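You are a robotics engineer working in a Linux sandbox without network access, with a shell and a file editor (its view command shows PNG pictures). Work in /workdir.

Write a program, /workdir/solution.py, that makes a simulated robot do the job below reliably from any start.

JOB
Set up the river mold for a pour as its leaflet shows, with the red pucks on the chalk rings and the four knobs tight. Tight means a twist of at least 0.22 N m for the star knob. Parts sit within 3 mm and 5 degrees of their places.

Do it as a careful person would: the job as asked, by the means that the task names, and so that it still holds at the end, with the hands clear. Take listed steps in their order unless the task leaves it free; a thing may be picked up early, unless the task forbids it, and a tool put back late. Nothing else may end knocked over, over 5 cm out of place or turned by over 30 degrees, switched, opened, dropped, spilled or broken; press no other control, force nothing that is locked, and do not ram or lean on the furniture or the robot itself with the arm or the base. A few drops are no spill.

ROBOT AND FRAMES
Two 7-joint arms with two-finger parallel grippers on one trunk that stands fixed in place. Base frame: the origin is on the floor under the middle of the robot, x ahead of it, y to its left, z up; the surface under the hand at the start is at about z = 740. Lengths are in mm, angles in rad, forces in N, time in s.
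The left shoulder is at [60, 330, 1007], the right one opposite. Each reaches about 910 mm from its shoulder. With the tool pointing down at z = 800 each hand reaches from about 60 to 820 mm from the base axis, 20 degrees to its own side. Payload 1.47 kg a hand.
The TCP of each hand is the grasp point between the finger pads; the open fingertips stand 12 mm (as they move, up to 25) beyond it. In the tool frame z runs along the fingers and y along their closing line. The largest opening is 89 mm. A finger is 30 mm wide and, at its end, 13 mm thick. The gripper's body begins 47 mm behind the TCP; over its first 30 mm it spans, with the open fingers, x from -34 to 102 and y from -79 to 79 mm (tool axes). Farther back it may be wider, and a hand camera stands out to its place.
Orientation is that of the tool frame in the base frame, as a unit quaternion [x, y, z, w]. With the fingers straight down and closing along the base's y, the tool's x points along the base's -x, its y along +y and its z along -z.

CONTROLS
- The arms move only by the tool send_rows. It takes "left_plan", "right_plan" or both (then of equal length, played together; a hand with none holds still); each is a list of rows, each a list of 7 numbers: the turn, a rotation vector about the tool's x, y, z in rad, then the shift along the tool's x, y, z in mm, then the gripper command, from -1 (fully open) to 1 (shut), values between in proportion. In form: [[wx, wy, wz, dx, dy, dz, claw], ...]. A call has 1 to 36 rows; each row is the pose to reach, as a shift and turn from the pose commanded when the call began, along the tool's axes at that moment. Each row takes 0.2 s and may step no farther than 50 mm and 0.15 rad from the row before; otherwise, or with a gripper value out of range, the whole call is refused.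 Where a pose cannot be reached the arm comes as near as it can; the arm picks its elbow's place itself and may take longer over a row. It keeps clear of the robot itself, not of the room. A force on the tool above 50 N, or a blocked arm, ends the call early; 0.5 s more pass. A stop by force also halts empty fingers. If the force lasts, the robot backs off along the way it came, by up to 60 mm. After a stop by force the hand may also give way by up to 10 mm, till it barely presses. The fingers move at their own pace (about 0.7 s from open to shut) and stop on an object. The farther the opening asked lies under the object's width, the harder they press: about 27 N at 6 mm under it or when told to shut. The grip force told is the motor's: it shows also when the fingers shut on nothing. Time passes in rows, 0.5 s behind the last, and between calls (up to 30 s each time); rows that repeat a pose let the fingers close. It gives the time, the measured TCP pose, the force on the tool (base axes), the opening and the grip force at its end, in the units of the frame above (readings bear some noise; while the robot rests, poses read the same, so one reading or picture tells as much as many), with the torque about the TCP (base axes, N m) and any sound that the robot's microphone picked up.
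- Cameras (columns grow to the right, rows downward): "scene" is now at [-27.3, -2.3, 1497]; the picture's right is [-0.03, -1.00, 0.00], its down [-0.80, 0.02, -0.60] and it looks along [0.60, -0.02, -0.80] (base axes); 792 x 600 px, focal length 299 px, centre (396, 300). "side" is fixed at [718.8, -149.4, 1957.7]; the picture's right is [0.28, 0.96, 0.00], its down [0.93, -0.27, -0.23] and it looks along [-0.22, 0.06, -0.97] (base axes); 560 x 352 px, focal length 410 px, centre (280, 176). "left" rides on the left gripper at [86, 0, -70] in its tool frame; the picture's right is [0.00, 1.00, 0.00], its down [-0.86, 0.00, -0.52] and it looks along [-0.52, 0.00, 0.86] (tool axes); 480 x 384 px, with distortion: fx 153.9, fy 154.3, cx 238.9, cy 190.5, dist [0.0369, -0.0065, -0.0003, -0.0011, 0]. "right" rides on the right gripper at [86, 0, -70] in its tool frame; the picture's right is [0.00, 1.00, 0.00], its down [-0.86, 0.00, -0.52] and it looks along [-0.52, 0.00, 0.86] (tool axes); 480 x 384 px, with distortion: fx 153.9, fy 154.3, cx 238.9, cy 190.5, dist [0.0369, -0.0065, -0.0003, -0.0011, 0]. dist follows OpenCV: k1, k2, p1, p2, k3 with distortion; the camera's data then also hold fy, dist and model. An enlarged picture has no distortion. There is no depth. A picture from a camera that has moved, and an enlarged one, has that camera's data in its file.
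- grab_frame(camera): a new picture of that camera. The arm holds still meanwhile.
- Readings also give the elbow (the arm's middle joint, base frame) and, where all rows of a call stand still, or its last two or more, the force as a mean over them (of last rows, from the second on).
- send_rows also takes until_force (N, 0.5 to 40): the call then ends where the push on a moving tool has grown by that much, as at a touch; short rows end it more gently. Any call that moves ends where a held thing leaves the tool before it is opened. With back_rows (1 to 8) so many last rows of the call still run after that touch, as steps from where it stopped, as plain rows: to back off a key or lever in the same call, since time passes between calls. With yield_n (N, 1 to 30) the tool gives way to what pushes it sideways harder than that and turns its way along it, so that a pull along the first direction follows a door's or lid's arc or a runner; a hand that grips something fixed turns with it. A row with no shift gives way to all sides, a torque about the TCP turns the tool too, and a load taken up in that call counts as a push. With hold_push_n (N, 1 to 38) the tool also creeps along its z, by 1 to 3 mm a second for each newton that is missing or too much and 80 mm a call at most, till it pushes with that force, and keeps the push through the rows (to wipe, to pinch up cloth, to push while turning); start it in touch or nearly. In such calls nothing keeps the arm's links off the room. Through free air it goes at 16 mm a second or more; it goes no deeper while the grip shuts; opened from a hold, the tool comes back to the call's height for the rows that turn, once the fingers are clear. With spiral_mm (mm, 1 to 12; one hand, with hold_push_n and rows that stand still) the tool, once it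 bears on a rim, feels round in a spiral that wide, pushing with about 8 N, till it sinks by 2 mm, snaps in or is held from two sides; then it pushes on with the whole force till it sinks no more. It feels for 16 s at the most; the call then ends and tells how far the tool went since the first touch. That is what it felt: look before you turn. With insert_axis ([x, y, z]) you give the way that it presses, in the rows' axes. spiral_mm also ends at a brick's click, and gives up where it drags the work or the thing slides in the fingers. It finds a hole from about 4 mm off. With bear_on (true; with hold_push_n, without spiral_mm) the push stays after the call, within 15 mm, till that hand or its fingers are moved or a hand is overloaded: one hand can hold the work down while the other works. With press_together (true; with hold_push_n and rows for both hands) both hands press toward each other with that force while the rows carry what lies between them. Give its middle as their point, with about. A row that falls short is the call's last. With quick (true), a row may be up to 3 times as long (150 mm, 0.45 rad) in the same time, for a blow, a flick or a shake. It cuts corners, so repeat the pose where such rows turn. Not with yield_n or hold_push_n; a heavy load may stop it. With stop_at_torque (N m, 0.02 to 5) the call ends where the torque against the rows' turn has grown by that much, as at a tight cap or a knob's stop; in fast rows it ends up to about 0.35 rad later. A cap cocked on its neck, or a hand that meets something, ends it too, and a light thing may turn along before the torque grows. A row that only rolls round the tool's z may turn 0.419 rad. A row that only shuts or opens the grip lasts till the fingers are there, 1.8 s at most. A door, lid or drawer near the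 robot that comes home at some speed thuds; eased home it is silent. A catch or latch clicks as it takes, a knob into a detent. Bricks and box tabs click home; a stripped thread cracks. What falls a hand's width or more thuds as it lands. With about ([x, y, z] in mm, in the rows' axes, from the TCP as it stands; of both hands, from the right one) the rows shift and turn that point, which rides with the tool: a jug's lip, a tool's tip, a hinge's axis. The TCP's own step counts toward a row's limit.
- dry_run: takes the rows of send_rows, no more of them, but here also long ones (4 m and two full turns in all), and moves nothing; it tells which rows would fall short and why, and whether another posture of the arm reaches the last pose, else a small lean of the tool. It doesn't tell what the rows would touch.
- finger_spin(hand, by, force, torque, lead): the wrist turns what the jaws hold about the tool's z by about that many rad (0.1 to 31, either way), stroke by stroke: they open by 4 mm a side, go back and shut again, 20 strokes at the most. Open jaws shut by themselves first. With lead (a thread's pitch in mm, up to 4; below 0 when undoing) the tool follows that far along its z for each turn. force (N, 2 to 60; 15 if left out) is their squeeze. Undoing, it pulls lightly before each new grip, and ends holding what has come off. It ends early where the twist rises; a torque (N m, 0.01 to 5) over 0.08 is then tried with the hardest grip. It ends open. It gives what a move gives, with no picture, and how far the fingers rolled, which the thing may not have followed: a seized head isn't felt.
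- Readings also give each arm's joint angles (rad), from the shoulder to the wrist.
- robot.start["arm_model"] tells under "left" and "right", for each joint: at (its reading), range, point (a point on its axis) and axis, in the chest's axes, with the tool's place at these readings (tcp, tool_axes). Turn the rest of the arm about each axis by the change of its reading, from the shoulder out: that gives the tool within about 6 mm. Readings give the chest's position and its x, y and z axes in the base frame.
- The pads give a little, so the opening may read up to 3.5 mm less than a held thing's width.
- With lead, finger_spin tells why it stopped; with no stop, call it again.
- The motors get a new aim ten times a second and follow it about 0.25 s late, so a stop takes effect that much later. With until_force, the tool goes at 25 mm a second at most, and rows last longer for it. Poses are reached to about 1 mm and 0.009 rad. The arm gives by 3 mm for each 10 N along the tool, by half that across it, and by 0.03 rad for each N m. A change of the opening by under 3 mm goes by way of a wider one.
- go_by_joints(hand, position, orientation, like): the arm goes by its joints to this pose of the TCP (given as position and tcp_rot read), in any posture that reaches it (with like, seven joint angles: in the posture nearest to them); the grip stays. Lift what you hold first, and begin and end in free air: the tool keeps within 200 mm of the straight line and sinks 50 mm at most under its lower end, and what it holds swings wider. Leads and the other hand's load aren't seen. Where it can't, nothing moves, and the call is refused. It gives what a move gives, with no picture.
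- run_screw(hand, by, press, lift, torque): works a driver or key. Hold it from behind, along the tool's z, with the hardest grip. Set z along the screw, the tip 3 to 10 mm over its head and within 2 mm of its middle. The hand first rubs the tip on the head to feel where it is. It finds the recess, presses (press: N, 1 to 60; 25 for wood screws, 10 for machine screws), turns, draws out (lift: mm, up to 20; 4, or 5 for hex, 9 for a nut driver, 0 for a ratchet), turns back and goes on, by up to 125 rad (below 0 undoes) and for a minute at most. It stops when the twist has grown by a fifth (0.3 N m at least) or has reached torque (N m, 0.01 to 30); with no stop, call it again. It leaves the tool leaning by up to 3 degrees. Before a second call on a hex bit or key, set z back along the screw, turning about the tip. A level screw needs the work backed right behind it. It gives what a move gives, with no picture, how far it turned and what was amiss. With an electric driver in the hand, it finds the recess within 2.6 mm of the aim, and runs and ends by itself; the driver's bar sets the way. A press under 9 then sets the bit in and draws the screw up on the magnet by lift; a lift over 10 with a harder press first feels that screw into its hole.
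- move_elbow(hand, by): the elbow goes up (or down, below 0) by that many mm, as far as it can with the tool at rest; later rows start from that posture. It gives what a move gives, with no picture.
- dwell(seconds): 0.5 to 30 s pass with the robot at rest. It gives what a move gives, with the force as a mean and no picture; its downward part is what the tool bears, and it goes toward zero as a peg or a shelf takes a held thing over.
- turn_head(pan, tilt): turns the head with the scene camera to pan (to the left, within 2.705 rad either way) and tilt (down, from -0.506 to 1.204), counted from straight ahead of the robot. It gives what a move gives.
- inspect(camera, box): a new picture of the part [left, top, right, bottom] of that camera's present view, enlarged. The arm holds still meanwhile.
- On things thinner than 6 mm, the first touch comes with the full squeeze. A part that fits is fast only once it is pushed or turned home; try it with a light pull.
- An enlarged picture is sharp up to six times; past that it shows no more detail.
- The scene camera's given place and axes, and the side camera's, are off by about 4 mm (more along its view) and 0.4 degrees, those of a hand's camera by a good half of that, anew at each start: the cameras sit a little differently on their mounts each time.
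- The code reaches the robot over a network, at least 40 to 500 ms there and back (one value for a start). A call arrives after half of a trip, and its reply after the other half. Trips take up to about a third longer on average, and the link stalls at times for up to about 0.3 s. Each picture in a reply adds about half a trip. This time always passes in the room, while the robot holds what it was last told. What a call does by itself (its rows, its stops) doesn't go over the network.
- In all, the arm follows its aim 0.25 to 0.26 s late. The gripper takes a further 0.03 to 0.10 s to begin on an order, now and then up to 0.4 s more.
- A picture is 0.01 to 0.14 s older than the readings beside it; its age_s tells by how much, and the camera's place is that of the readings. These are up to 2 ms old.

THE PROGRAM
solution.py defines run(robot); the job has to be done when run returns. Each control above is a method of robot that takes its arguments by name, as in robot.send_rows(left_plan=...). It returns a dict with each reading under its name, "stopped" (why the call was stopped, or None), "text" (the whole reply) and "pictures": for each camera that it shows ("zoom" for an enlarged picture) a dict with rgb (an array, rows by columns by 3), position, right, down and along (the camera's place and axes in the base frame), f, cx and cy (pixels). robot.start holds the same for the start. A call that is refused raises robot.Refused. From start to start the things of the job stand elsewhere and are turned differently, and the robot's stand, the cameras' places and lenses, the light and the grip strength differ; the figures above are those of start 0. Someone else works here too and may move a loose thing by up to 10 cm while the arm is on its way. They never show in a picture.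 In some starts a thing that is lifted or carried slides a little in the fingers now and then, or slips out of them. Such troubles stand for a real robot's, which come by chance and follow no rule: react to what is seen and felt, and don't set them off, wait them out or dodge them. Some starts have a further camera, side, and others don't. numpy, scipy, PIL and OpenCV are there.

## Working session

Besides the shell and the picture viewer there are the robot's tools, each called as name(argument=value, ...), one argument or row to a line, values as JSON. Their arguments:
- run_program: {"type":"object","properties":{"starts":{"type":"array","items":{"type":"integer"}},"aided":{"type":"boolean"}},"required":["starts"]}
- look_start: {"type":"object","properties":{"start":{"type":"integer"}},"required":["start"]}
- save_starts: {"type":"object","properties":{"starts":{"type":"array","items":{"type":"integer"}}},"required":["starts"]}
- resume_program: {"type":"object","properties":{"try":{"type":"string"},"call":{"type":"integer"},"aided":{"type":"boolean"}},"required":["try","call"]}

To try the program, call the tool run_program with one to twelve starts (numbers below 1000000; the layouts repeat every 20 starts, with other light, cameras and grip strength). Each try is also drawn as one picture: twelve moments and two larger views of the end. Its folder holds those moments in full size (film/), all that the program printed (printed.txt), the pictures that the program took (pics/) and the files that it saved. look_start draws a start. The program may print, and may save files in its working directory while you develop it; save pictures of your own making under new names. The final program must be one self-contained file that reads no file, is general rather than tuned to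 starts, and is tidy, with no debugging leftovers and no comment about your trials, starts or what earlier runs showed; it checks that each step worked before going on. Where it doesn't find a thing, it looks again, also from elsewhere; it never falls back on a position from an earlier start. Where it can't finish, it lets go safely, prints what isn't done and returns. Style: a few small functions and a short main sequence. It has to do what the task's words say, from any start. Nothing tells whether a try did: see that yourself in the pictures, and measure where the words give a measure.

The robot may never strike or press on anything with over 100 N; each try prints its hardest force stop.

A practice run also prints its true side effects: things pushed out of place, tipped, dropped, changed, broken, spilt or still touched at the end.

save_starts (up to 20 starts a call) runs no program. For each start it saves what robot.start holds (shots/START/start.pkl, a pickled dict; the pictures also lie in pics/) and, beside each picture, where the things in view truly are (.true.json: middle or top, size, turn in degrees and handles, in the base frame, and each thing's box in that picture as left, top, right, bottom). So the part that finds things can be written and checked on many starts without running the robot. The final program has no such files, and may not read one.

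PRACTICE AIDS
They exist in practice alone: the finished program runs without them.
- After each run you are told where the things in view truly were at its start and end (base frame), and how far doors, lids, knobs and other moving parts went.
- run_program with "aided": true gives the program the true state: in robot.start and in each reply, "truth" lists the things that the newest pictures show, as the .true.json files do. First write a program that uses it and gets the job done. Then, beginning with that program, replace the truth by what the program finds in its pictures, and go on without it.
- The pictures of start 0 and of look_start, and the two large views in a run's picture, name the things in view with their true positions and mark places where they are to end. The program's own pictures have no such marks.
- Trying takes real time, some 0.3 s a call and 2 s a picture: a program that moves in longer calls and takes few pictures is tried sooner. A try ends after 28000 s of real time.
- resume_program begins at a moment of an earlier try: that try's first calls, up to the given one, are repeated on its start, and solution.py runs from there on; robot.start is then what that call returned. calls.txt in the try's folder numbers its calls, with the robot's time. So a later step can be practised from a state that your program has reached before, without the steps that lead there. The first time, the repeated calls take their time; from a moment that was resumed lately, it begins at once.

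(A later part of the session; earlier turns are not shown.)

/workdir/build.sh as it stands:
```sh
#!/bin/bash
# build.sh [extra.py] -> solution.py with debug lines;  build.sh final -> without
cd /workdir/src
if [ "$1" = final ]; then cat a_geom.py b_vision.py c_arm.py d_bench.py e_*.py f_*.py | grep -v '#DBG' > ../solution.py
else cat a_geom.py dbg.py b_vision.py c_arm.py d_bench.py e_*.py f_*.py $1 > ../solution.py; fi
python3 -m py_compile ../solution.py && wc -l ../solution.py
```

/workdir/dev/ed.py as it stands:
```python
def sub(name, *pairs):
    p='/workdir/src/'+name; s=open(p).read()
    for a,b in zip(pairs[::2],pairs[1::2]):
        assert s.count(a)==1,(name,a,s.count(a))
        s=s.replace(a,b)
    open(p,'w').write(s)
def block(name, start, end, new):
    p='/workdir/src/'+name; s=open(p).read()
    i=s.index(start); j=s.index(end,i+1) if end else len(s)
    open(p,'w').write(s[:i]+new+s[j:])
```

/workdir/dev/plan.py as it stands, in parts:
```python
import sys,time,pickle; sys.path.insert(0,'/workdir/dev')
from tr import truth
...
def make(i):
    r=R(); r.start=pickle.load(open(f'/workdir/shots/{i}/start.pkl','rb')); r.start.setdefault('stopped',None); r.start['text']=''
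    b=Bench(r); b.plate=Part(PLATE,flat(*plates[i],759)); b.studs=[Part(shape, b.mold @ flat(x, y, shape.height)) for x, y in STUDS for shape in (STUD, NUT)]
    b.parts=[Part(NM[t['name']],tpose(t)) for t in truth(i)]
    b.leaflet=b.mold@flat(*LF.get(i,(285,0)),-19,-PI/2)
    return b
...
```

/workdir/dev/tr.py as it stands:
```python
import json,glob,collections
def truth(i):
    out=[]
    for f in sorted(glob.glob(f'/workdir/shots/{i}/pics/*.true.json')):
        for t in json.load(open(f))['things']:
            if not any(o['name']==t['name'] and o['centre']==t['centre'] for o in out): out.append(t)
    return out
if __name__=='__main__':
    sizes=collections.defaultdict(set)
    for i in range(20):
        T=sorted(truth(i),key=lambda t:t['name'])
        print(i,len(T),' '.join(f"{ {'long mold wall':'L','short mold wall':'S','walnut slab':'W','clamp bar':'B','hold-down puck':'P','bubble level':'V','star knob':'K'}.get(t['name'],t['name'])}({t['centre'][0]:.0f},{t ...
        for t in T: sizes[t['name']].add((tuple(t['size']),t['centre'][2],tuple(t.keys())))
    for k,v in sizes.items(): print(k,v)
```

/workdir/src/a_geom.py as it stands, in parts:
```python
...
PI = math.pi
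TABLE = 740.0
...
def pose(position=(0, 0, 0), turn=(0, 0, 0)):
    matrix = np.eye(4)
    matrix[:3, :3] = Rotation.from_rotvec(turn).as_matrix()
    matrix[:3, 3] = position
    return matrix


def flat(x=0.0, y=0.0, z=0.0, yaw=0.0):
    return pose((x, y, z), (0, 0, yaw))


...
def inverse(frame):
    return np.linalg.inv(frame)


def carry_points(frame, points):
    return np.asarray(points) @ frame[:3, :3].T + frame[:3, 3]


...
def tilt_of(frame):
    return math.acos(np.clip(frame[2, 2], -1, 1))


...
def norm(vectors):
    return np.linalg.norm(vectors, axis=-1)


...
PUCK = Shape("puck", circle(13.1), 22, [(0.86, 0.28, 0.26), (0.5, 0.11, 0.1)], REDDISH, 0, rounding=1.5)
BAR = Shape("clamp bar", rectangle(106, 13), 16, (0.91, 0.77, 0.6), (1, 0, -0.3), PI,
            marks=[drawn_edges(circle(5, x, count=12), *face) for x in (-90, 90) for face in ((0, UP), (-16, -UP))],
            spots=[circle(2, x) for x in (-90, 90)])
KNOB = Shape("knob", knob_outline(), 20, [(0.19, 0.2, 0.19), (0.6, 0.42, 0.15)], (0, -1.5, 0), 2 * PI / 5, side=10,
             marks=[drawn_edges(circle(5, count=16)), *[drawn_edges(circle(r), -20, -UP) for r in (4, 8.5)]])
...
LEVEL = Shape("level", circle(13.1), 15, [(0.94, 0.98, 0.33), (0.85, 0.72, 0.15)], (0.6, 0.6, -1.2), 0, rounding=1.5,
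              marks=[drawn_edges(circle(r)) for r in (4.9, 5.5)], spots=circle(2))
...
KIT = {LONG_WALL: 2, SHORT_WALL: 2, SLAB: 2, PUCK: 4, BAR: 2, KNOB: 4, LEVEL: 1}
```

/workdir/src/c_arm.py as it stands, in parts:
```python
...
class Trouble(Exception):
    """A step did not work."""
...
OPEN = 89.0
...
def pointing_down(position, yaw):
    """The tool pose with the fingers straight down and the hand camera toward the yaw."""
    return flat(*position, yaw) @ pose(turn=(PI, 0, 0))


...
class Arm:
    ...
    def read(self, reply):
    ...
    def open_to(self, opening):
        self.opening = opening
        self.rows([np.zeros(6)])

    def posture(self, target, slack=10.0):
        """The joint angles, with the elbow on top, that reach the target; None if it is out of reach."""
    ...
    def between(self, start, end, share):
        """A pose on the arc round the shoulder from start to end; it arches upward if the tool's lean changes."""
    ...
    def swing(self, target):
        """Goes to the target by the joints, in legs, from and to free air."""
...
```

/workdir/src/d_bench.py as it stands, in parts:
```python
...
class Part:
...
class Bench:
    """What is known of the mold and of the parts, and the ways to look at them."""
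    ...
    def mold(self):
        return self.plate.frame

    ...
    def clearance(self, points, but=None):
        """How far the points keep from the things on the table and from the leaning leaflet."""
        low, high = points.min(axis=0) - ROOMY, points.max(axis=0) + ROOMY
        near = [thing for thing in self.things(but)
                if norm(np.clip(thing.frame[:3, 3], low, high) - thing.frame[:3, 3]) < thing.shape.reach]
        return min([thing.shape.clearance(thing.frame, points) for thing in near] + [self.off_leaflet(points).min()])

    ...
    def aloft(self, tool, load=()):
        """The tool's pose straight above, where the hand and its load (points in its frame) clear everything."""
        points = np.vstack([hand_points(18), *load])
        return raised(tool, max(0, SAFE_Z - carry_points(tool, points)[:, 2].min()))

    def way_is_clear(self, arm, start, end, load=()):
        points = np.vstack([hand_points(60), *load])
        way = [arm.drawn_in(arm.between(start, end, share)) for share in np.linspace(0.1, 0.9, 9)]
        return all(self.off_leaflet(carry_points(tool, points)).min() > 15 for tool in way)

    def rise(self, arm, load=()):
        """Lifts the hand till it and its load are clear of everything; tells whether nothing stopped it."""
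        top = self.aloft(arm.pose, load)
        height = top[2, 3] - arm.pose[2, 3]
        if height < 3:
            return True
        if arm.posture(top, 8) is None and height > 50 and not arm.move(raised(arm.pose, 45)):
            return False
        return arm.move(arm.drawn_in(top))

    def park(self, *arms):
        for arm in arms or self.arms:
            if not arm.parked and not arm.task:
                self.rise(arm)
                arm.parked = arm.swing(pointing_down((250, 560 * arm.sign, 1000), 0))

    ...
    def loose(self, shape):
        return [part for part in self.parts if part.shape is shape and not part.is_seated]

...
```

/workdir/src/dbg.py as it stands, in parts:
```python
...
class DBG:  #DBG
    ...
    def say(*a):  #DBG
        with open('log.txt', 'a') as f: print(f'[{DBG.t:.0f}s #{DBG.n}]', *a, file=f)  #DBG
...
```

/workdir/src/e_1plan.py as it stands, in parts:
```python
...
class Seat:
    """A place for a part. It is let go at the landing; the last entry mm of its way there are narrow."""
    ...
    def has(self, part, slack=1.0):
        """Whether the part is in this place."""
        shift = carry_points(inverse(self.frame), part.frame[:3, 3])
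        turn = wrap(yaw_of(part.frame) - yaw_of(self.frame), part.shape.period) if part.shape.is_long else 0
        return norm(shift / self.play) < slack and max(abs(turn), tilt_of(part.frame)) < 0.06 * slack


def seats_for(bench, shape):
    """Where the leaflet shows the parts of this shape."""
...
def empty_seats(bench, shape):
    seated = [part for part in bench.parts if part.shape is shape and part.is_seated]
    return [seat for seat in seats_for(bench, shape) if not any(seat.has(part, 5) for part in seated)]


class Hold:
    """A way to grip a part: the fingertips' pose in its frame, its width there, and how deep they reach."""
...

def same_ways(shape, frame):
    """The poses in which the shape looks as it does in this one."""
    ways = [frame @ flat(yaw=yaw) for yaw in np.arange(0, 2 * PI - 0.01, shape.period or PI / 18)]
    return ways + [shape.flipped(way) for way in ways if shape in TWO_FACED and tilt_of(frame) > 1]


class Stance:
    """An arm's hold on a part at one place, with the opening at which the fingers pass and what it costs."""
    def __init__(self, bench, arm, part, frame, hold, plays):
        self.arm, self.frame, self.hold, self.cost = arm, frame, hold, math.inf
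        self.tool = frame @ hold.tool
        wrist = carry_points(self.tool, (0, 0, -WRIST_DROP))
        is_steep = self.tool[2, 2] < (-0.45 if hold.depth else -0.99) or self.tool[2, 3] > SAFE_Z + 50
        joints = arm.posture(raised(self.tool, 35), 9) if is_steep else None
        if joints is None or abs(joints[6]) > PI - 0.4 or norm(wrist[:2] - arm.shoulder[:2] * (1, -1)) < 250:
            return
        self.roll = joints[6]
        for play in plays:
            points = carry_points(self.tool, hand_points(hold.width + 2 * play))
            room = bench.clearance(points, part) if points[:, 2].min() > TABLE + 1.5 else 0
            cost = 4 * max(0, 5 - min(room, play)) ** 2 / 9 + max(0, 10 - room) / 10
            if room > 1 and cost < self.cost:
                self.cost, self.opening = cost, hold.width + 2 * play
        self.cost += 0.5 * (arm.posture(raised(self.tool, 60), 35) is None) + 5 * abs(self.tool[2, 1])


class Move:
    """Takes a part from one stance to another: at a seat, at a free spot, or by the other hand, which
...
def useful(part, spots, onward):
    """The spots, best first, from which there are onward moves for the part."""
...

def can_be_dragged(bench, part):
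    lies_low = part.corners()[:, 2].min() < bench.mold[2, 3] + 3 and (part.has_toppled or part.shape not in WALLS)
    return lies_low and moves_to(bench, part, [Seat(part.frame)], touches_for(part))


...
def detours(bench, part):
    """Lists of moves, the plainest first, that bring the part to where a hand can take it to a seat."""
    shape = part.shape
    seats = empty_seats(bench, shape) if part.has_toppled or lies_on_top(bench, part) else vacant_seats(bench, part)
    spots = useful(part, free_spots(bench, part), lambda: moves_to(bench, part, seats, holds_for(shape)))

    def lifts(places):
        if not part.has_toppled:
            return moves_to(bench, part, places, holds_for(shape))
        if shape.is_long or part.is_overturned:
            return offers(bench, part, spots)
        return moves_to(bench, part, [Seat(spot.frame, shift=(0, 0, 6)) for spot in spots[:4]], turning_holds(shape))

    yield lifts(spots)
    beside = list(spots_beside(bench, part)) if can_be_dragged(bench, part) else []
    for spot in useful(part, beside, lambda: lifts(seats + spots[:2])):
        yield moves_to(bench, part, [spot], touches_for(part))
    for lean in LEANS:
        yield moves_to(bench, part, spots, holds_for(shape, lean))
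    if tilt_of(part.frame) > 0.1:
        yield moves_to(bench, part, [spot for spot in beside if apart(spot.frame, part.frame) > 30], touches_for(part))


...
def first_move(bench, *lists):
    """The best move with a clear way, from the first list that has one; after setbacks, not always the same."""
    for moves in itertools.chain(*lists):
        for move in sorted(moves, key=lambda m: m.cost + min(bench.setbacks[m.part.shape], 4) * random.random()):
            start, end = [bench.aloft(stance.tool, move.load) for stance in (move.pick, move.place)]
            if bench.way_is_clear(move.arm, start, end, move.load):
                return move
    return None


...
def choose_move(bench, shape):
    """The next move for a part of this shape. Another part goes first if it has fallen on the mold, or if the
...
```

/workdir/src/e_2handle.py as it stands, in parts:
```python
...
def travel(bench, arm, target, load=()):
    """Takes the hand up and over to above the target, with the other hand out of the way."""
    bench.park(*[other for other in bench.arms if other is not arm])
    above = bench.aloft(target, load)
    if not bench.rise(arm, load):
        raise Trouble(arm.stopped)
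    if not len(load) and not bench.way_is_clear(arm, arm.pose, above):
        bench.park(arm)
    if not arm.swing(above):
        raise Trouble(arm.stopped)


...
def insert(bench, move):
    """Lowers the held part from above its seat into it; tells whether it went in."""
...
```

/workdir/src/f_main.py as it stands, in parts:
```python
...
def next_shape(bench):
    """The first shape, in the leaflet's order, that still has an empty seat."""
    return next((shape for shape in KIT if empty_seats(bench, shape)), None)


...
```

```bash
cd /workdir; cat > /tmp/e4.py <<'EOF'
import sys; sys.path.insert(0,'/workdir/dev')
from ed import *
sub('d_bench.py', '''    def rise(self, arm, load=()):''', '''    def way_round(self, arm, end, load):
        """The poses that lead to the end round the mold rather than over it, if there is such a way."""
        def corner(x, y, share):
            tool = arm.between(arm.pose, end, share)
            old, new = tool[:3, 3] - arm.shoulder, carry_points(self.mold, (x, y, 0)) - arm.shoulder
            turned = flat(yaw=math.atan2(new[1], new[0]) - math.atan2(old[1], old[0])) @ tool
            turned[:2, 3] = (arm.shoulder + new)[:2]
            return turned

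        def length(way):
            legs = list(zip([arm.pose, *way], way))
            if not all(arm.posture(tool) is not None for tool in way[:-1]) or not all(
                    self.way_is_clear(arm, *leg, load) for leg in legs):
                return math.inf
            line = np.array([arm.between(*leg, share)[:3, 3] for leg in legs for share in np.linspace(0, 1, 16)])
            is_over = (np.abs(carry_points(inverse(self.mold), line)[1:, :2]) < (66, 142)).all(axis=1)
            return norm(np.diff(line, axis=0)) @ (1 + 15 * is_over)

        corners = list(itertools.product((120, -120), (190, -190)))
        return min([[end]] + [[corner(x, y, 0.5), end] for x, y in corners]
                   + [[corner(x, y, 0.3), corner(-x, y, 0.7), end] for x, y in corners], key=length)

    def rise(self, arm, load=()):''')
sub('e_2handle.py', '''    """Takes the hand up and over to above the target, with the other hand out of the way."""''',
'''    """Takes the hand up and over to above the target, with the other hand out of the way. Knobs and the level
    go round the mold, since the fingers could not fetch them from under the bars."""''',
'''    if not arm.swing(above):
        raise Trouble(arm.stopped)
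''', '''    goes_round = arm.task and arm.task.part.shape in (KNOB, LEVEL)
    for tool in bench.way_round(arm, above, load) if goes_round else [above]:
        if goes_round: DBG.say('   via', tool[:3, 3] - bench.mold[:3, 3])  #DBG
        if not arm.swing(tool):
            raise Trouble(arm.stopped)
''')
sub('e_1plan.py', '''def same_ways(shape, frame):''', '''def pinches(part):
    """Holds from straight above on a small part, however it lies."""
    middle, skin = (part.frame @ part.shape.middle)[:2, 3], carry_points(part.frame, part.shape.skin[:, :3])
    for yaw, x, depth in itertools.product(np.arange(36) * PI / 18, (0, 2.5, -2.5, 5, -5), (16, 11, 7)):
        tips = pointing_down((*middle, skin[:, 2].max() - depth), yaw) @ flat(x)
        _, across, below = carry_points(inverse(tips), skin).T
        low, high = across[below < 0].min(), across[below < 0].max()
        cost = np.ptp(across) / 2 + (16 - depth) / 2 + abs(x) / 5
        yield Hold(inverse(part.frame) @ tips @ flat(y=(low + high) / 2), high - low, depth, cost)


def same_ways(shape, frame):''',
'''def can_be_dragged(bench, part):''', '''def spots_as_it_lies(part, spots):
    """The spots, for a part that is brought there without being righted."""
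    middle = (part.frame @ part.shape.middle)[:2, 3]
    lowest = carry_points(part.frame, part.shape.skin[:, :3])[:, 2].min()
    return [Seat(flat(*spot.frame[:2, 3], TABLE, yaw) @ flat(*-middle, -lowest) @ part.frame)
            for spot in spots for yaw in (0, PI / 3, -PI / 3)]


def plucks(bench, part, spots):
    """Moves that pinch a small part where there is little room and bring it to one of the spots."""
    for arm, hold in itertools.product(bench.arms, pinches(part)):
        pick = Stance(bench, arm, part, part.frame, hold, (5, 3))
        for spot in spots if pick.cost < math.inf else ():
            move = Move(part, pick, Stance(bench, arm, part, spot.frame, hold, (5,)), spot)
            if move.cost < math.inf:
                yield move


def can_be_dragged(bench, part):''',
'''    yield lifts(spots)
''', '''    yield lifts(spots)
    if not shape.is_long:
        yield plucks(bench, part, useful(part, spots_as_it_lies(part, spots[:2]), lambda: lifts(spots[:2]))[:2])
''')
EOF
python3 /tmp/e4.py; ./build.sh; cat dev/plan.py; ls runs/027_start54/ | grep state | tr '\n' ' '; grep SAVED runs/027_start54/log.txt | awk '{printf "%s:%s ", $4,$NF}'
```

```text
1821 ../solution.py
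import sys,time,pickle; sys.path.insert(0,'/workdir/dev')
from tr import truth
exec(open('/workdir/solution.py').read())
NM={'long mold wall':LONG_WALL,'short mold wall':SHORT_WALL,'walnut slab':SLAB,'clamp bar':BAR,'hold-down puck':PUCK,'bubble level':LEVEL,'star knob':KNOB}
def tpose(t):
    sh=NM[t['name']]; yaw=np.radians(t['yaw'])+(PI/2 if sh in(SHORT_WALL,BAR) else 0)
    return flat(t['centre'][0],t['centre'][1],TABLE+sh.height,yaw)
class R: pass
DBG.say=lambda *a:0
LF={0:(300,54),2:(322,-16),15:(310,-108),1:(280,60),3:(290,70),6:(272,10),7:(268,40),8:(310,-30),9:(304,26),10:(308,-20),11:(286,50),12:(264,102),13:(258,-70),14:(272,-70),16:(296,0),17:(310,-68)}
plates=pickle.load(open('/workdir/dev/plates.pkl','rb'))
def make(i):
    r=R(); r.start=pickle.load(open(f'/workdir/shots/{i}/start.pkl','rb')); r.start.setdefault('stopped',None); r.start['text']=''
    b=Bench(r); b.plate=Part(PLATE,flat(*plates[i],759)); b.studs=[Part(shape, b.mold @ flat(x, y, shape.height)) for x, y in STUDS for shape in (STUD, NUT)]
    b.parts=[Part(NM[t['name']],tpose(t)) for t in truth(i)]
    b.leaflet=b.mold@flat(*LF.get(i,(285,0)),-19,-PI/2)
    return b
def sim(b):
    out=[]; t0=time.time(); last=None
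    for k in range(40):
        shape=next_shape(b)
        if not shape: break
        if shape is not last: out.append('|'); last=shape
        try: m=choose_move(b,shape)
        except Trouble as e:
            out.append(f'FAIL({shape.name} {[p.frame[:2,3] for p in b.loose(shape)]})'); break
        p=m.part; p.frame=(m.seat or m.onward[0]).frame; p.is_seated=any(s.has(p) for s in empty_seats(b,p.shape))
        out.append(f"{m.arm.side[0]}{'' if p.is_seated else '*'}{'' if p.shape is shape else p.shape.name}{'' if m.hold.depth else 'D'}{'' if m.seat else 'H'}:{m.cost:.0f}")
    return ' '.join(out)+f' {time.time()-t0:.0f}s'
if __name__=='__main__':
  from st import DBG as _
  for i in map(int,sys.argv[1:]) if sys.argv[1:] else range(20):
    b=make(i); b.parts.append(Part(KNOB,b.mold@flat(190,-260 if i%2 else 240,1)))
    print(i,plates[i],sim(b),flush=True)
state_119.pkl state_150.pkl state_179.pkl state_211.pkl state_240.pkl state_252.pkl state_281.pkl state_293.pkl state_316.pkl state_359.pkl state_398.pkl state_439.pkl state_458.pkl state_491.pkl state_50.pkl state_515.pkl state_550.pkl state_578.pkl state_617.pkl state_649.pkl state_680.pkl state_711.pkl state_742.pkl state_849.pkl state_87.pkl long:50 long:87 short:119 short:150 short:179 slab:211 slab:240 slab:252 slab:281 slab:293 puck:316 puck:359 puck:398 puck:439 puck:458 puck:491 puck:515 clamp:550 clamp:578 knob:617 knob:649 knob:680 knob:711 level:742 end:849 
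```

```bash
cd /workdir; cat > dev/chan.py <<'EOF'
import sys; sys.path.insert(0,'/workdir/dev')
__name__='x'; exec(open('/workdir/dev/plan.py').read())
def seat_all(b, upto, extra=0):
    for shape in KIT:
        seats=seats_for(b,shape); parts=[p for p in b.parts if p.shape is shape]
        n=len(seats) if shape is not upto else extra
        for p,s in list(zip(parts,seats))[:n]: p.frame,p.is_seated=s.frame,True
        if shape is upto: break
rng=np.random.default_rng(int(sys.argv[2]))
if sys.argv[1]=='via':
  for i in range(20):
    b=make(i); b.parts.append(Part(KNOB,b.mold@flat(190,-260 if i%2 else 240,1))); seat_all(b,KNOB); out=[]
    while next_shape(b):
        m=choose_move(b,next_shape(b)); m.arm.pose=b.aloft(m.pick.tool,m.load); t=time.time()
        way=b.way_round(m.arm,b.aloft(m.place.tool,m.load),m.load)
        legs=list(zip([m.arm.pose,*way],way)); line=np.array([m.arm.between(*leg,s)[:3,3] for leg in legs for s in np.linspace(0,1,40)])-b.mold[:3,3]
        over=norm(np.diff(line,axis=0))@(np.abs(line[1:,:2])<(60,130)).all(1)
        out.append(f"{m.arm.side[0]}{len(way)-1}:{over:.0f}/{norm(np.diff(line,axis=0)).sum():.0f}")
        p=m.part; p.frame=m.seat.frame; p.is_seated=any(s.has(p) for s in empty_seats(b,p.shape))
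    print(i,*out,f'{time.time()-t:.1f}s',flush=True)
else:
  for k in range(int(sys.argv[3])):
    i=rng.integers(20); b=make(i); n=rng.integers(4); seat_all(b,PUCK,n); p=b.loose(PUCK)[0]
    b.parts=[q for q in b.parts if q is p or q.shape is not PUCK or q.is_seated]
    while True:
        lying=rng.random()<0.7; yaw=rng.uniform(0,PI)
        p.frame=b.mold@pose((rng.uniform(-20,20),rng.uniform(-116,116),13.1 if lying else 11))@flat(yaw=yaw)@pose(turn=(PI/2*lying,0,0))@inverse(PUCK.middle)
        if b.clearance(carry_points(p.frame,PUCK.skin[:,:3])+(0,0,.5),p)>0.1: break
    at=(p.frame@PUCK.middle)[:2,3]-b.mold[:2,3]; out=[]; t=time.time()
    for step in range(5):
        try: m=choose_move(b,PUCK)
        except Trouble as e: out.append('FAIL'); break
        out.append(f"{m.arm.side[0]}{'' if m.part is p else '?'}{'' if m.hold.depth else 'D'} w{m.hold.width:.0f} d{m.hold.depth:.0f} c{m.cost:.0f} t{tilt_of(m.seat.frame):.1f};")
        m.part.frame=m.seat.frame
        if any(s.has(p) for s in empty_seats(b,PUCK)): break
    print(i,n,at.round(),'lying' if lying else 'up',round(np.degrees(yaw)),*out,f'{time.time()-t:.0f}s',flush=True)
EOF
export OMP_NUM_THREADS=1; (python3 dev/chan.py via 0 > /tmp/via.txt 2>&1 &) ; timeout 550 python3 dev/chan.py puck 0 24; cat /tmp/via.txt
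```

```text
17 2 [  -3. -109.] lying 54 FAIL 67s
0 0 [  5. -27.] lying 116 FAIL 88s
9 3 [-7. 22.] lying 103 FAIL 52s
10 1 [ -2. 100.] lying 97 rD w0 d0 c4 t1.6; rD w0 d0 c4 t1.6; l w26 d22 c12 t0.0; l w26 d13 c4 t0.0; 227s
13 0 [  2. -56.] lying 174 FAIL 93s
0 l0:0/194 r0:0/169 r1:0/636 l0:0/302 r1:0/332 l1:0/475 0.4s
1 r0:0/101 l0:0/125 r1:0/441 l2:0/506 l1:0/508 0.7s
2 r2:0/616 l0:0/194 l2:0/599 r2:0/574 l1:0/432 0.7s
3 r0:0/212 l0:0/97 r2:0/465 r1:0/492 l1:0/467 0.5s
4 l0:0/194 r0:0/93 r2:0/567 l2:0/478 l1:0/446 0.3s
5 r0:0/93 r1:0/594 r1:0/419 l0:0/57 l1:0/554 0.4s
6 r1:0/569 r0:0/195 l1:0/437 l0:0/234 r0:0/217 l1:0/518 0.3s
7 r0:0/61 r1:0/438 r1:0/537 r1:0/384 r0:0/300 r0:0/175 l1:0/454 0.4s
8 l0:0/108 l1:0/662 r2:0/587 l0:0/335 l2:0/995 0.4s
9 l1:0/332 r0:0/102 r0:0/211 r0:0/403 r0:0/218 l1:0/550 0.4s
10 l0:0/286 r0:0/134 r2:0/606 l1:0/588 l1:0/398 0.4s
11 r1:0/402 l0:0/474 r1:0/595 r0:0/355 l1:0/429 0.8s
Traceback (most recent call last):
  File "/workdir/dev/chan.py", line 14, in <module>
    m=choose_move(b,next_shape(b)); m.arm.pose=b.aloft(m.pick.tool,m.load); t=time.time()
  File "<string>", line 1474, in choose_move
  File "<string>", line 1451, in first_move
  File "<string>", line 1387, in plucks
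  File "<string>", line 1282, in __init__
AttributeError: 'Stance' object has no attribute 'roll'
```

```bash
cd /workdir; cat > /tmp/e5.py <<'EOF'
import sys; sys.path.insert(0,'/workdir/dev')
from ed import *
sub('e_1plan.py', '''        self.arm, self.frame, self.hold, self.cost = arm, frame, hold, math.inf
''', '''        self.arm, self.frame, self.hold, self.cost, self.roll = arm, frame, hold, math.inf, 0.0
''', '''            move = Move(part, pick, Stance(bench, arm, part, spot.frame, hold, (5,)), spot)
            if move.cost < math.inf:
                yield move
''', '''            yield Move(part, pick, Stance(bench, arm, part, spot.frame, hold, (5,)), spot)
''', '''            if bench.way_is_clear(move.arm, start, end, move.load):''', '''            if move.cost < math.inf and bench.way_is_clear(move.arm, start, end, move.load):''',
'(16, 11, 7)', '(16, 11, 7, 3)')
EOF
python3 /tmp/e5.py; ./build.sh; cat > dev/chan2.py <<'EOF'
import sys; sys.path.insert(0,'/workdir/dev')
sys.argv=[0,'none',sys.argv[1],0]; exec(open('/workdir/dev/chan.py').read())
for k in range(40):
    i=rng.integers(20); b=make(i); n=rng.integers(4); seat_all(b,PUCK,n); p=b.loose(PUCK)[0]
    while True:
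        lying=k%2; yaw=rng.uniform(0,PI)
        p.frame=b.mold@pose((rng.uniform(-20,20),rng.uniform(-116,116),13.1 if lying else 11))@flat(yaw=yaw)@pose(turn=(PI/2*lying,0,0))@inverse(PUCK.middle)
        if b.clearance(carry_points(p.frame,PUCK.skin[:,:3])+(0,0,.5),p)>0.1: break
    at=(p.frame@PUCK.middle)[:2,3]-b.mold[:2,3]; t=time.time()
    picks=[Stance(b,a,p,p.frame,h,(5,3)) for a in b.arms for h in pinches(p)]; picks=sorted((s for s in picks if s.cost<math.inf),key=lambda s:s.cost+s.hold.cost)
    d=[s for s in picks if s.hold.depth>5]
    f=lambda s:f'w{s.hold.width:.0f} d{s.hold.depth} c{s.cost:.1f} open{s.opening:.0f}'
    print(n,at.round(),'lying' if lying else 'up   ',round(np.degrees(yaw)),len(picks),len(d),f(picks[0]) if picks else '', '|', f(d[0]) if d else '',f'{time.time()-t:.0f}s',flush=True)
EOF
OMP_NUM_THREADS=1 timeout 550 python3 dev/chan2.py 1 | sort -k5,5 -s
```

```text
1819 ../solution.py
1 [-5. 61.] up    113 16 12 w26 d16 c7.8 open32 | w26 d16 c7.8 open32 17s
2 [-2. 78.] up    174 16 12 w26 d16 c6.5 open36 | w26 d16 c6.5 open36 19s
1 [-1. 32.] up    18 0 0  |  14s
0 [-1. 92.] up    27 0 0  |  11s
1 [-10.  58.] up    37 0 0  |  11s
2 [-6. 10.] up    37 0 0  |  19s
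2 [-4.  8.] up    47 0 0  |  15s
2 [-3. 76.] up    56 0 0  |  11s
1 [-7. 18.] up    57 0 0  |  14s
3 [-1. 89.] up    75 16 12 w26 d16 c7.4 open36 | w26 d16 c7.4 open36 18s
0 [-3. 97.] lying 100 291 4 w22 d3 c6.4 open32 | w27 d7 c5.3 open33 15s
1 [-9. 49.] lying 116 332 12 w32 d16 c6.0 open38 | w32 d16 c6.0 open38 16s
0 [-8. 31.] lying 148 311 0 w22 d3 c6.4 open32 |  16s
3 [-9. 58.] lying 175 322 12 w24 d16 c7.5 open30 | w24 d16 c7.5 open30 17s
1 [-7. 50.] lying 67 323 4 w22 d3 c6.4 open32 | w28 d7 c7.4 open34 18s
1 [-3. 38.] lying 68 315 0 w22 d3 c6.4 open32 |  14s
1 [-5. 26.] lying 86 310 0 w23 d3 c6.4 open33 |  21s
2 [-3. 43.] lying 90 326 16 w26 d16 c5.9 open32 | w26 d16 c5.9 open32 15s
1 [-7. 67.] lying 97 310 0 w22 d3 c6.4 open32 |  11s
1 [  -2. -102.] lying 95 165 0 w23 d3 c6.4 open33 |  10s
3 [ 0. 59.] lying 92 306 0 w22 d3 c6.4 open32 |  15s
0 [ -2. 106.] lying 97 76 0 w22 d3 c6.4 open32 |  16s
1 [ -0. -18.] lying 100 318 0 w22 d3 c6.4 open32 |  22s
0 [  5. -70.] lying 32 317 0 w22 d3 c6.4 open32 |  20s
2 [  -0. -107.] lying 112 30 0 w22 d3 c6.4 open32 |  9s
1 [  5. -28.] lying 79 298 0 w22 d3 c6.4 open32 |  20s
1 [  8. -44.] lying 75 327 12 w30 d16 c6.3 open36 | w30 d16 c6.3 open36 16s
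2 [  4. -56.] up    153 4 3 w26 d16 c7.4 open32 | w26 d16 c7.4 open32 7s
0 [ 1. -5.] up    89 16 12 w26 d16 c8.0 open36 | w26 d16 c8.0 open36 19s
3 [  7. -79.] up    166 16 12 w26 d16 c6.8 open36 | w26 d16 c6.8 open36 20s
0 [  2. -23.] up    58 0 0  |  17s
3 [ 10. -43.] up    28 12 9 w26 d16 c7.6 open32 | w26 d16 c7.6 open32 16s
1 [  1. -15.] up    76 0 0  |  14s
1 [  0. -64.] up    142 0 0  |  15s
1 [  1. -86.] up    150 16 12 w26 d16 c7.8 open36 | w26 d16 c7.8 open36 13s
```

```bash
cd /workdir; cat > src/x6.py <<'EOF'

_lift, _run, _next_shape = lift, run, next_shape
DROPS = {PUCK: 4}
def next_shape(bench):
    s = _next_shape(bench)
    return None if s is BAR else s
def lift(move):
    _lift(move); bench = DBG.bench
    shape, arm, rng = move.part.shape, move.arm, DBG.rng
    if DROPS.get(shape) and move.seat and move.seat.entry and tilt_of(move.pick.frame) == 0 and move.pick.frame[2, 3] < 770 and rng.random() < 0.7:
        DROPS[shape] -= 1
        end = bench.aloft(move.place.tool, move.load)
        at = bench.mold[:2, 3] + (rng.uniform(-22, 22), np.clip(end[1, 3] - bench.mold[1, 3] + rng.uniform(-70, 40), -105, 105))
        end[:2, 3] = at
        bench.park(*[other for other in bench.arms if other is not arm])
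        bench.rise(arm, move.load)
        arm.swing(end @ pose(turn=rng.normal(size=3) * 0.1))
        arm.open_to(OPEN); DBG.say('DROP', shape.name, arm.pose[:3, 3] - bench.mold[:3, 3]); arm.open_to(0)
        raise Trouble('dropped on purpose')
_take_stock = Bench.take_stock
def take_stock(self):
    DBG.bench = self; _take_stock(self)
    for t in self.robot.grab_frame(camera='scene').get('truth', []):
        if 'puck' in t['name'] and (4 < t['tilt'] < 176 or 755 < t['centre'][2] < 790): DBG.say('   TRUTH', t['name'], np.array(t['centre']) - self.mold[:3, 3], t['yaw'], 'tilt', t['tilt'])
Bench.take_stock = take_stock
def run(robot):
    DBG.rng = np.random.default_rng(int(abs(robot.start['right_position'][0] * 10 + robot.start['left_position'][1] * 1000)))
    _run(robot)
EOF
./build.sh x6.py
```

```text
1847 ../solution.py
```

run_program(
  starts=[64,72,73,74],
  aided=true,
)

```text
start 64: the program ran to its end; ended at 74 s after 30 calls; force stops 0; side effects: none; picture: runs/029_start64/film.png
truly, at the start (base frame, mm): long mold wall middle [559.0, 182.0, 762.0], turned -2.0 degrees; short mold wall middle [552.0, 320.0, 762.0], turned -96.0 degrees; walnut slab middle [512.0, -240.0, 751.0], turned -11.0 degrees; clamp bar middle [497.0, -410.0, 748.0], turned 87.0 degrees; long mold wall middle [564.0, 222.0, 762.0], turned 0.0 degrees; short mold wall middle [680.0, 351.0, 762.0], turned -26.0 degrees; walnut slab middle [540.0, -334.0, 751.0], turned 179.0 degrees; clamp bar middle [678.0, -507.0, 748.0], turned -119.0 degrees; hold-down puck middle [514.0, 400.0, 751.0], turned 162.0 degrees; hold-down puck middle [566.0, 369.0, 751.0], turned -42.0 degrees; hold-down puck middle [389.0, 337.0, 751.0], turned 169.0 degrees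; hold-down puck middle [371.0, 163.0, 751.0], turned -23.0 degrees; bubble level middle [425.0, 412.0, 747.0], turned -114.0 degrees; star knob middle [721.0, 80.0, 750.0], turned 5.0 degrees; star knob middle [684.0, -20.0, 750.0], turned -71.0 degrees; star knob middle [687.0, -149.0, 750.0], turned -57.0 degrees
truly, at the end (base frame, mm): long mold wall middle [559.0, 182.0, 762.0], turned -2.0 degrees; short mold wall middle [552.0, 320.0, 762.0], turned -96.0 degrees; walnut slab middle [512.0, -240.0, 751.0], turned -11.0 degrees; clamp bar middle [497.0, -410.0, 748.0], turned 87.0 degrees; long mold wall middle [564.0, 222.0, 762.0], turned 0.0 degrees; short mold wall middle [680.0, 351.0, 762.0], turned -26.0 degrees; walnut slab middle [540.0, -334.0, 751.0], turned 179.0 degrees; clamp bar middle [678.0, -507.0, 748.0], turned -119.0 degrees; hold-down puck middle [514.0, 400.0, 751.0], turned 162.0 degrees; hold-down puck middle [566.0, 369.0, 751.0], turned -42.0 degrees; hold-down puck middle [389.0, 337.0, 751.0], turned 169.0 degrees; hold-down puck middle [371.0, 163.0, 751.0], turned -23.0 degrees; bubble level middle [425.0, 412.0, 747.0], turned -114.0 degrees; star knob middle [721.0, 80.0, 750.0], turned 5.0 degrees; star knob middle [684.0, -20.0, 750.0], turned -71.0 degrees; star knob middle [687.0, -149.0, 750.0], turned -57.0 degrees
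Stopped: the head camera does not show the base plate.
Not done: long wall, 2 of 2 not in place.
Not done: short wall, 2 of 2 not in place.
Not done: slab, 2 of 2 not in place.
Not done: puck, 4 of 4 not in place.
Not done: clamp bar, 2 of 2 not in place.
Not done: knob, 4 of 4 not in place.
Not done: level, 1 of 1 not in place.

start 72: the program ran to its end; ended at 872 s after 630 calls; force stops 0; side effects: none; picture: runs/029_start72/film.png
truly, at the start (base frame, mm): long mold wall middle [424.0, 73.0, 762.0], turned -89.0 degrees; short mold wall middle [624.0, 273.0, 762.0], turned -158.0 degrees; walnut slab middle [568.0, -294.0, 751.0], turned 5.0 degrees; clamp bar middle [641.0, -496.0, 748.0], turned -77.0 degrees; long mold wall middle [605.0, 187.0, 762.0], turned 0.0 degrees; short mold wall middle [547.0, 124.0, 762.0], turned 118.0 degrees; walnut slab middle [676.0, -409.0, 751.0], turned 178.0 degrees; clamp bar middle [583.0, -575.0, 748.0], turned 82.0 degrees; hold-down puck middle [758.0, 79.0, 751.0], turned 67.0 degrees; hold-down puck middle [688.0, 129.0, 751.0], turned -29.0 degrees; hold-down puck middle [497.0, 289.0, 751.0], turned 145.0 degrees; hold-down puck middle [755.0, 367.0, 751.0], turned -25.0 degrees; bubble level middle [508.0, 357.0, 747.0], turned 25.0 degrees; star knob middle [789.0, 298.0, 750.0], turned -140.0 degrees; star knob middle [699.0, 36.0, 750.0], turned -61.0 degrees; star knob middle [425.0, -186.0, 750.0], turned -166.0 degrees
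truly, at the end (base frame, mm): long mold wall middle [499.0, -80.0, 775.0], turned -90.0 degrees; short mold wall middle [564.0, 57.0, 775.0], turned -90.0 degrees; walnut slab middle [600.0, -80.0, 770.0], turned 90.0 degrees; clamp bar middle [641.0, -496.0, 748.0], turned -77.0 degrees; long mold wall middle [631.0, -80.0, 775.0], turned 90.0 degrees; short mold wall middle [564.0, -216.0, 775.0], turned 90.0 degrees; walnut slab middle [528.0, -80.0, 770.0], turned -90.0 degrees; clamp bar middle [583.0, -575.0, 748.0], turned 82.0 degrees; hold-down puck middle [608.0, -155.0, 792.0], turned 46.0 degrees; hold-down puck middle [520.0, -155.0, 792.0], turned -49.0 degrees; hold-down puck middle [520.0, -5.0, 792.0], turned 116.0 degrees; hold-down puck middle [610.0, -5.0, 792.0], turned -95.0 degrees; bubble level middle [508.0, 357.0, 747.0], turned 25.0 degrees; star knob middle [789.0, 298.0, 750.0], turned -140.0 degrees; star knob middle [699.0, 36.0, 750.0], turned -61.0 degrees; star knob middle [425.0, -186.0, 750.0], turned -166.0 degrees
Trying again with a short wall: a short wall does not go into its place.
Not done: clamp bar, 2 of 2 not in place.
Not done: knob, 4 of 4 not in place.
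Not done: level, 1 of 1 not in place.

start 73: the program ran to its end; ended at 1781 s after 867 calls; force stops 0; side effects: none; picture: runs/029_start73/film.png
truly, at the start (base frame, mm): long mold wall middle [533.0, 95.0, 762.0], turned 4.0 degrees; short mold wall middle [425.0, 193.0, 762.0], turned -86.0 degrees; walnut slab middle [540.0, -347.0, 751.0], turned -5.0 degrees; clamp bar middle [528.0, -510.0, 748.0], turned -91.0 degrees; long mold wall middle [495.0, 154.0, 762.0], turned -2.0 degrees; short mold wall middle [669.0, 36.0, 762.0], turned 85.0 degrees; walnut slab middle [531.0, -439.0, 751.0], turned -180.0 degrees; clamp bar middle [594.0, -620.0, 748.0], turned 118.0 degrees; hold-down puck middle [366.0, 371.0, 751.0], turned -25.0 degrees; hold-down puck middle [652.0, 259.0, 751.0], turned -85.0 degrees; hold-down puck middle [360.0, 254.0, 751.0], turned -160.0 degrees; hold-down puck middle [425.0, 302.0, 751.0], turned 42.0 degrees; bubble level middle [528.0, 322.0, 747.0], turned 138.0 degrees; star knob middle [334.0, 23.0, 750.0], turned -143.0 degrees; star knob middle [633.0, -51.0, 750.0], turned 122.0 degrees; star knob middle [336.0, -72.0, 750.0], turned 155.0 degrees
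truly, at the end (base frame, mm): long mold wall middle [531.0, -130.0, 775.0], turned 90.0 degrees; short mold wall middle [465.0, 7.0, 775.0], turned -90.0 degrees; walnut slab middle [502.0, -129.0, 770.0], turned 90.0 degrees; clamp bar middle [528.0, -510.0, 748.0], turned -91.0 degrees; long mold wall middle [399.0, -130.0, 775.0], turned -90.0 degrees; short mold wall middle [466.0, -266.0, 775.0], turned 90.0 degrees; walnut slab middle [429.0, -129.0, 770.0], turned -90.0 degrees; clamp bar middle [594.0, -620.0, 748.0], turned 118.0 degrees; hold-down puck middle [472.0, -193.0, 770.0], turned -147.0 degrees; hold-down puck middle [421.0, -205.0, 792.0], turned -135.0 degrees; hold-down puck middle [511.0, -56.0, 794.0], turned 85.0 degrees; hold-down puck middle [421.0, -54.0, 792.0], turned 2.0 degrees; bubble level middle [528.0, 322.0, 747.0], turned 138.0 degrees; star knob middle [334.0, 23.0, 750.0], turned -143.0 degrees; star knob middle [633.0, -51.0, 750.0], turned 122.0 degrees; star knob middle [336.0, -72.0, 750.0], turned 155.0 degrees
Trying again with a short wall: stopped (right hand): the held thing left the tool; the commanded pose is now the measured one.
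Trying again with a short wall: a short wall does not go into its place.
Trying again with a puck: stopped (right hand): the held thing left the tool; the commanded pose is now the measured one.
Trying again with a puck: dropped on purpose.
Trying again with a puck: a puck does not stand upright where it was let go.
Trying again with a puck: a puck is not where it was.
Trying again with a puck: a puck is not where it was.
Trying again with a puck: the fingers did not get down to a puck.
Trying again with a puck: no hand finds a way to bring a puck to its place.
Trying again with a puck: no hand finds a way to bring a puck to its place.
Trying again with a puck: no hand finds a way to bring a puck to its place.
Not done: puck, 1 of 4 not in place.
Not done: clamp bar, 2 of 2 not in place.
Not done: knob, 4 of 4 not in place.
Not done: level, 1 of 1 not in place.

start 74: the program ran to its end; ended at 2665 s after 959 calls; force stops 0; side effects: none; picture: runs/029_start74/film.png
truly, at the start (base frame, mm): long mold wall middle [590.0, 79.0, 762.0], turned 7.0 degrees; short mold wall middle [393.0, 278.0, 762.0], turned 170.0 degrees; walnut slab middle [597.0, -327.0, 751.0], turned -3.0 degrees; clamp bar middle [495.0, -520.0, 748.0], turned -90.0 degrees; long mold wall middle [555.0, 137.0, 762.0], turned 0.0 degrees; short mold wall middle [735.0, 194.0, 762.0], turned -75.0 degrees; walnut slab middle [598.0, -432.0, 751.0], turned 2.0 degrees; clamp bar middle [593.0, -650.0, 748.0], turned -25.0 degrees; hold-down puck middle [381.0, 10.0, 751.0], turned 102.0 degrees; hold-down puck middle [651.0, 253.0, 751.0], turned 168.0 degrees; hold-down puck middle [512.0, 183.0, 751.0], turned 24.0 degrees; hold-down puck middle [449.0,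 177.0, 751.0], turned -116.0 degrees; bubble level middle [577.0, 297.0, 747.0], turned -113.0 degrees; star knob middle [377.0, -54.0, 750.0], turned -131.0 degrees; star knob middle [656.0, -256.0, 750.0], turned -161.0 degrees; star knob middle [664.0, -53.0, 750.0], turned -11.0 degrees
truly, at the end (base frame, mm): long mold wall middle [581.0, -130.0, 775.0], turned 90.0 degrees; short mold wall middle [515.0, 7.0, 775.0], turned 90.0 degrees; walnut slab middle [479.0, -128.0, 770.0], turned -90.0 degrees; clamp bar middle [495.0, -520.0, 748.0], turned -90.0 degrees; long mold wall middle [449.0, -130.0, 775.0], turned -90.0 degrees; short mold wall middle [515.0, -266.0, 775.0], turned -90.0 degrees; walnut slab middle [552.0, -129.0, 770.0], turned 90.0 degrees; clamp bar middle [593.0, -650.0, 748.0], turned -25.0 degrees; hold-down puck middle [518.0, -243.0, 770.0], turned 165.0 degrees; hold-down puck middle [519.0, -203.0, 770.0], turned -14.0 degrees; hold-down puck middle [560.0, -55.0, 792.0], turned 5.0 degrees; hold-down puck middle [559.0, -204.0, 792.0], turned 71.0 degrees; bubble level middle [577.0, 297.0, 747.0], turned -113.0 degrees; star knob middle [377.0, -54.0, 750.0], turned -131.0 degrees; star knob middle [656.0, -256.0, 750.0], turned -161.0 degrees; star knob middle [664.0, -53.0, 750.0], turned -11.0 degrees
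Trying again with a short wall: stopped in row 1 (left hand): the held thing left the tool; the commanded pose is now the measured one.
Trying again with a slab: stopped in row 4 (right hand): the held thing left the tool; the commanded pose is now the measured one.
Trying again with a slab: stopped in row 4 (right hand): the held thing left the tool; the commanded pose is now the measured one.
Trying again with a slab: stopped in row 4 (right hand): the held thing left the tool; the commanded pose is now the measured one.
Trying again with a puck: dropped on purpose.
Trying again with a puck: dropped on purpose.
Trying again with a puck: dropped on purpose.
Trying again with a puck: the fingers missed a puck.
Trying again with a puck: the fingers missed a puck.
Trying again with a puck: the fingers missed a puck.
Trying again with a puck: the fingers missed a puck.
Trying again with a puck: the fingers missed a puck.
Trying again with a puck: the fingers missed a puck.
Trying again with a puck: a puck does not stand upright where it was let go.
Trying again with a puck: no hand finds a way to bring a puck to its place.
Trying again with a puck: no hand finds a way to bring a puck to its place.
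Not done: puck, 2 of 4 not in place.
Not done: clamp bar, 2 of 2 not in place.
Not done: knob, 4 of 4 not in place.
Not done: level, 1 of 1 not in place.
```

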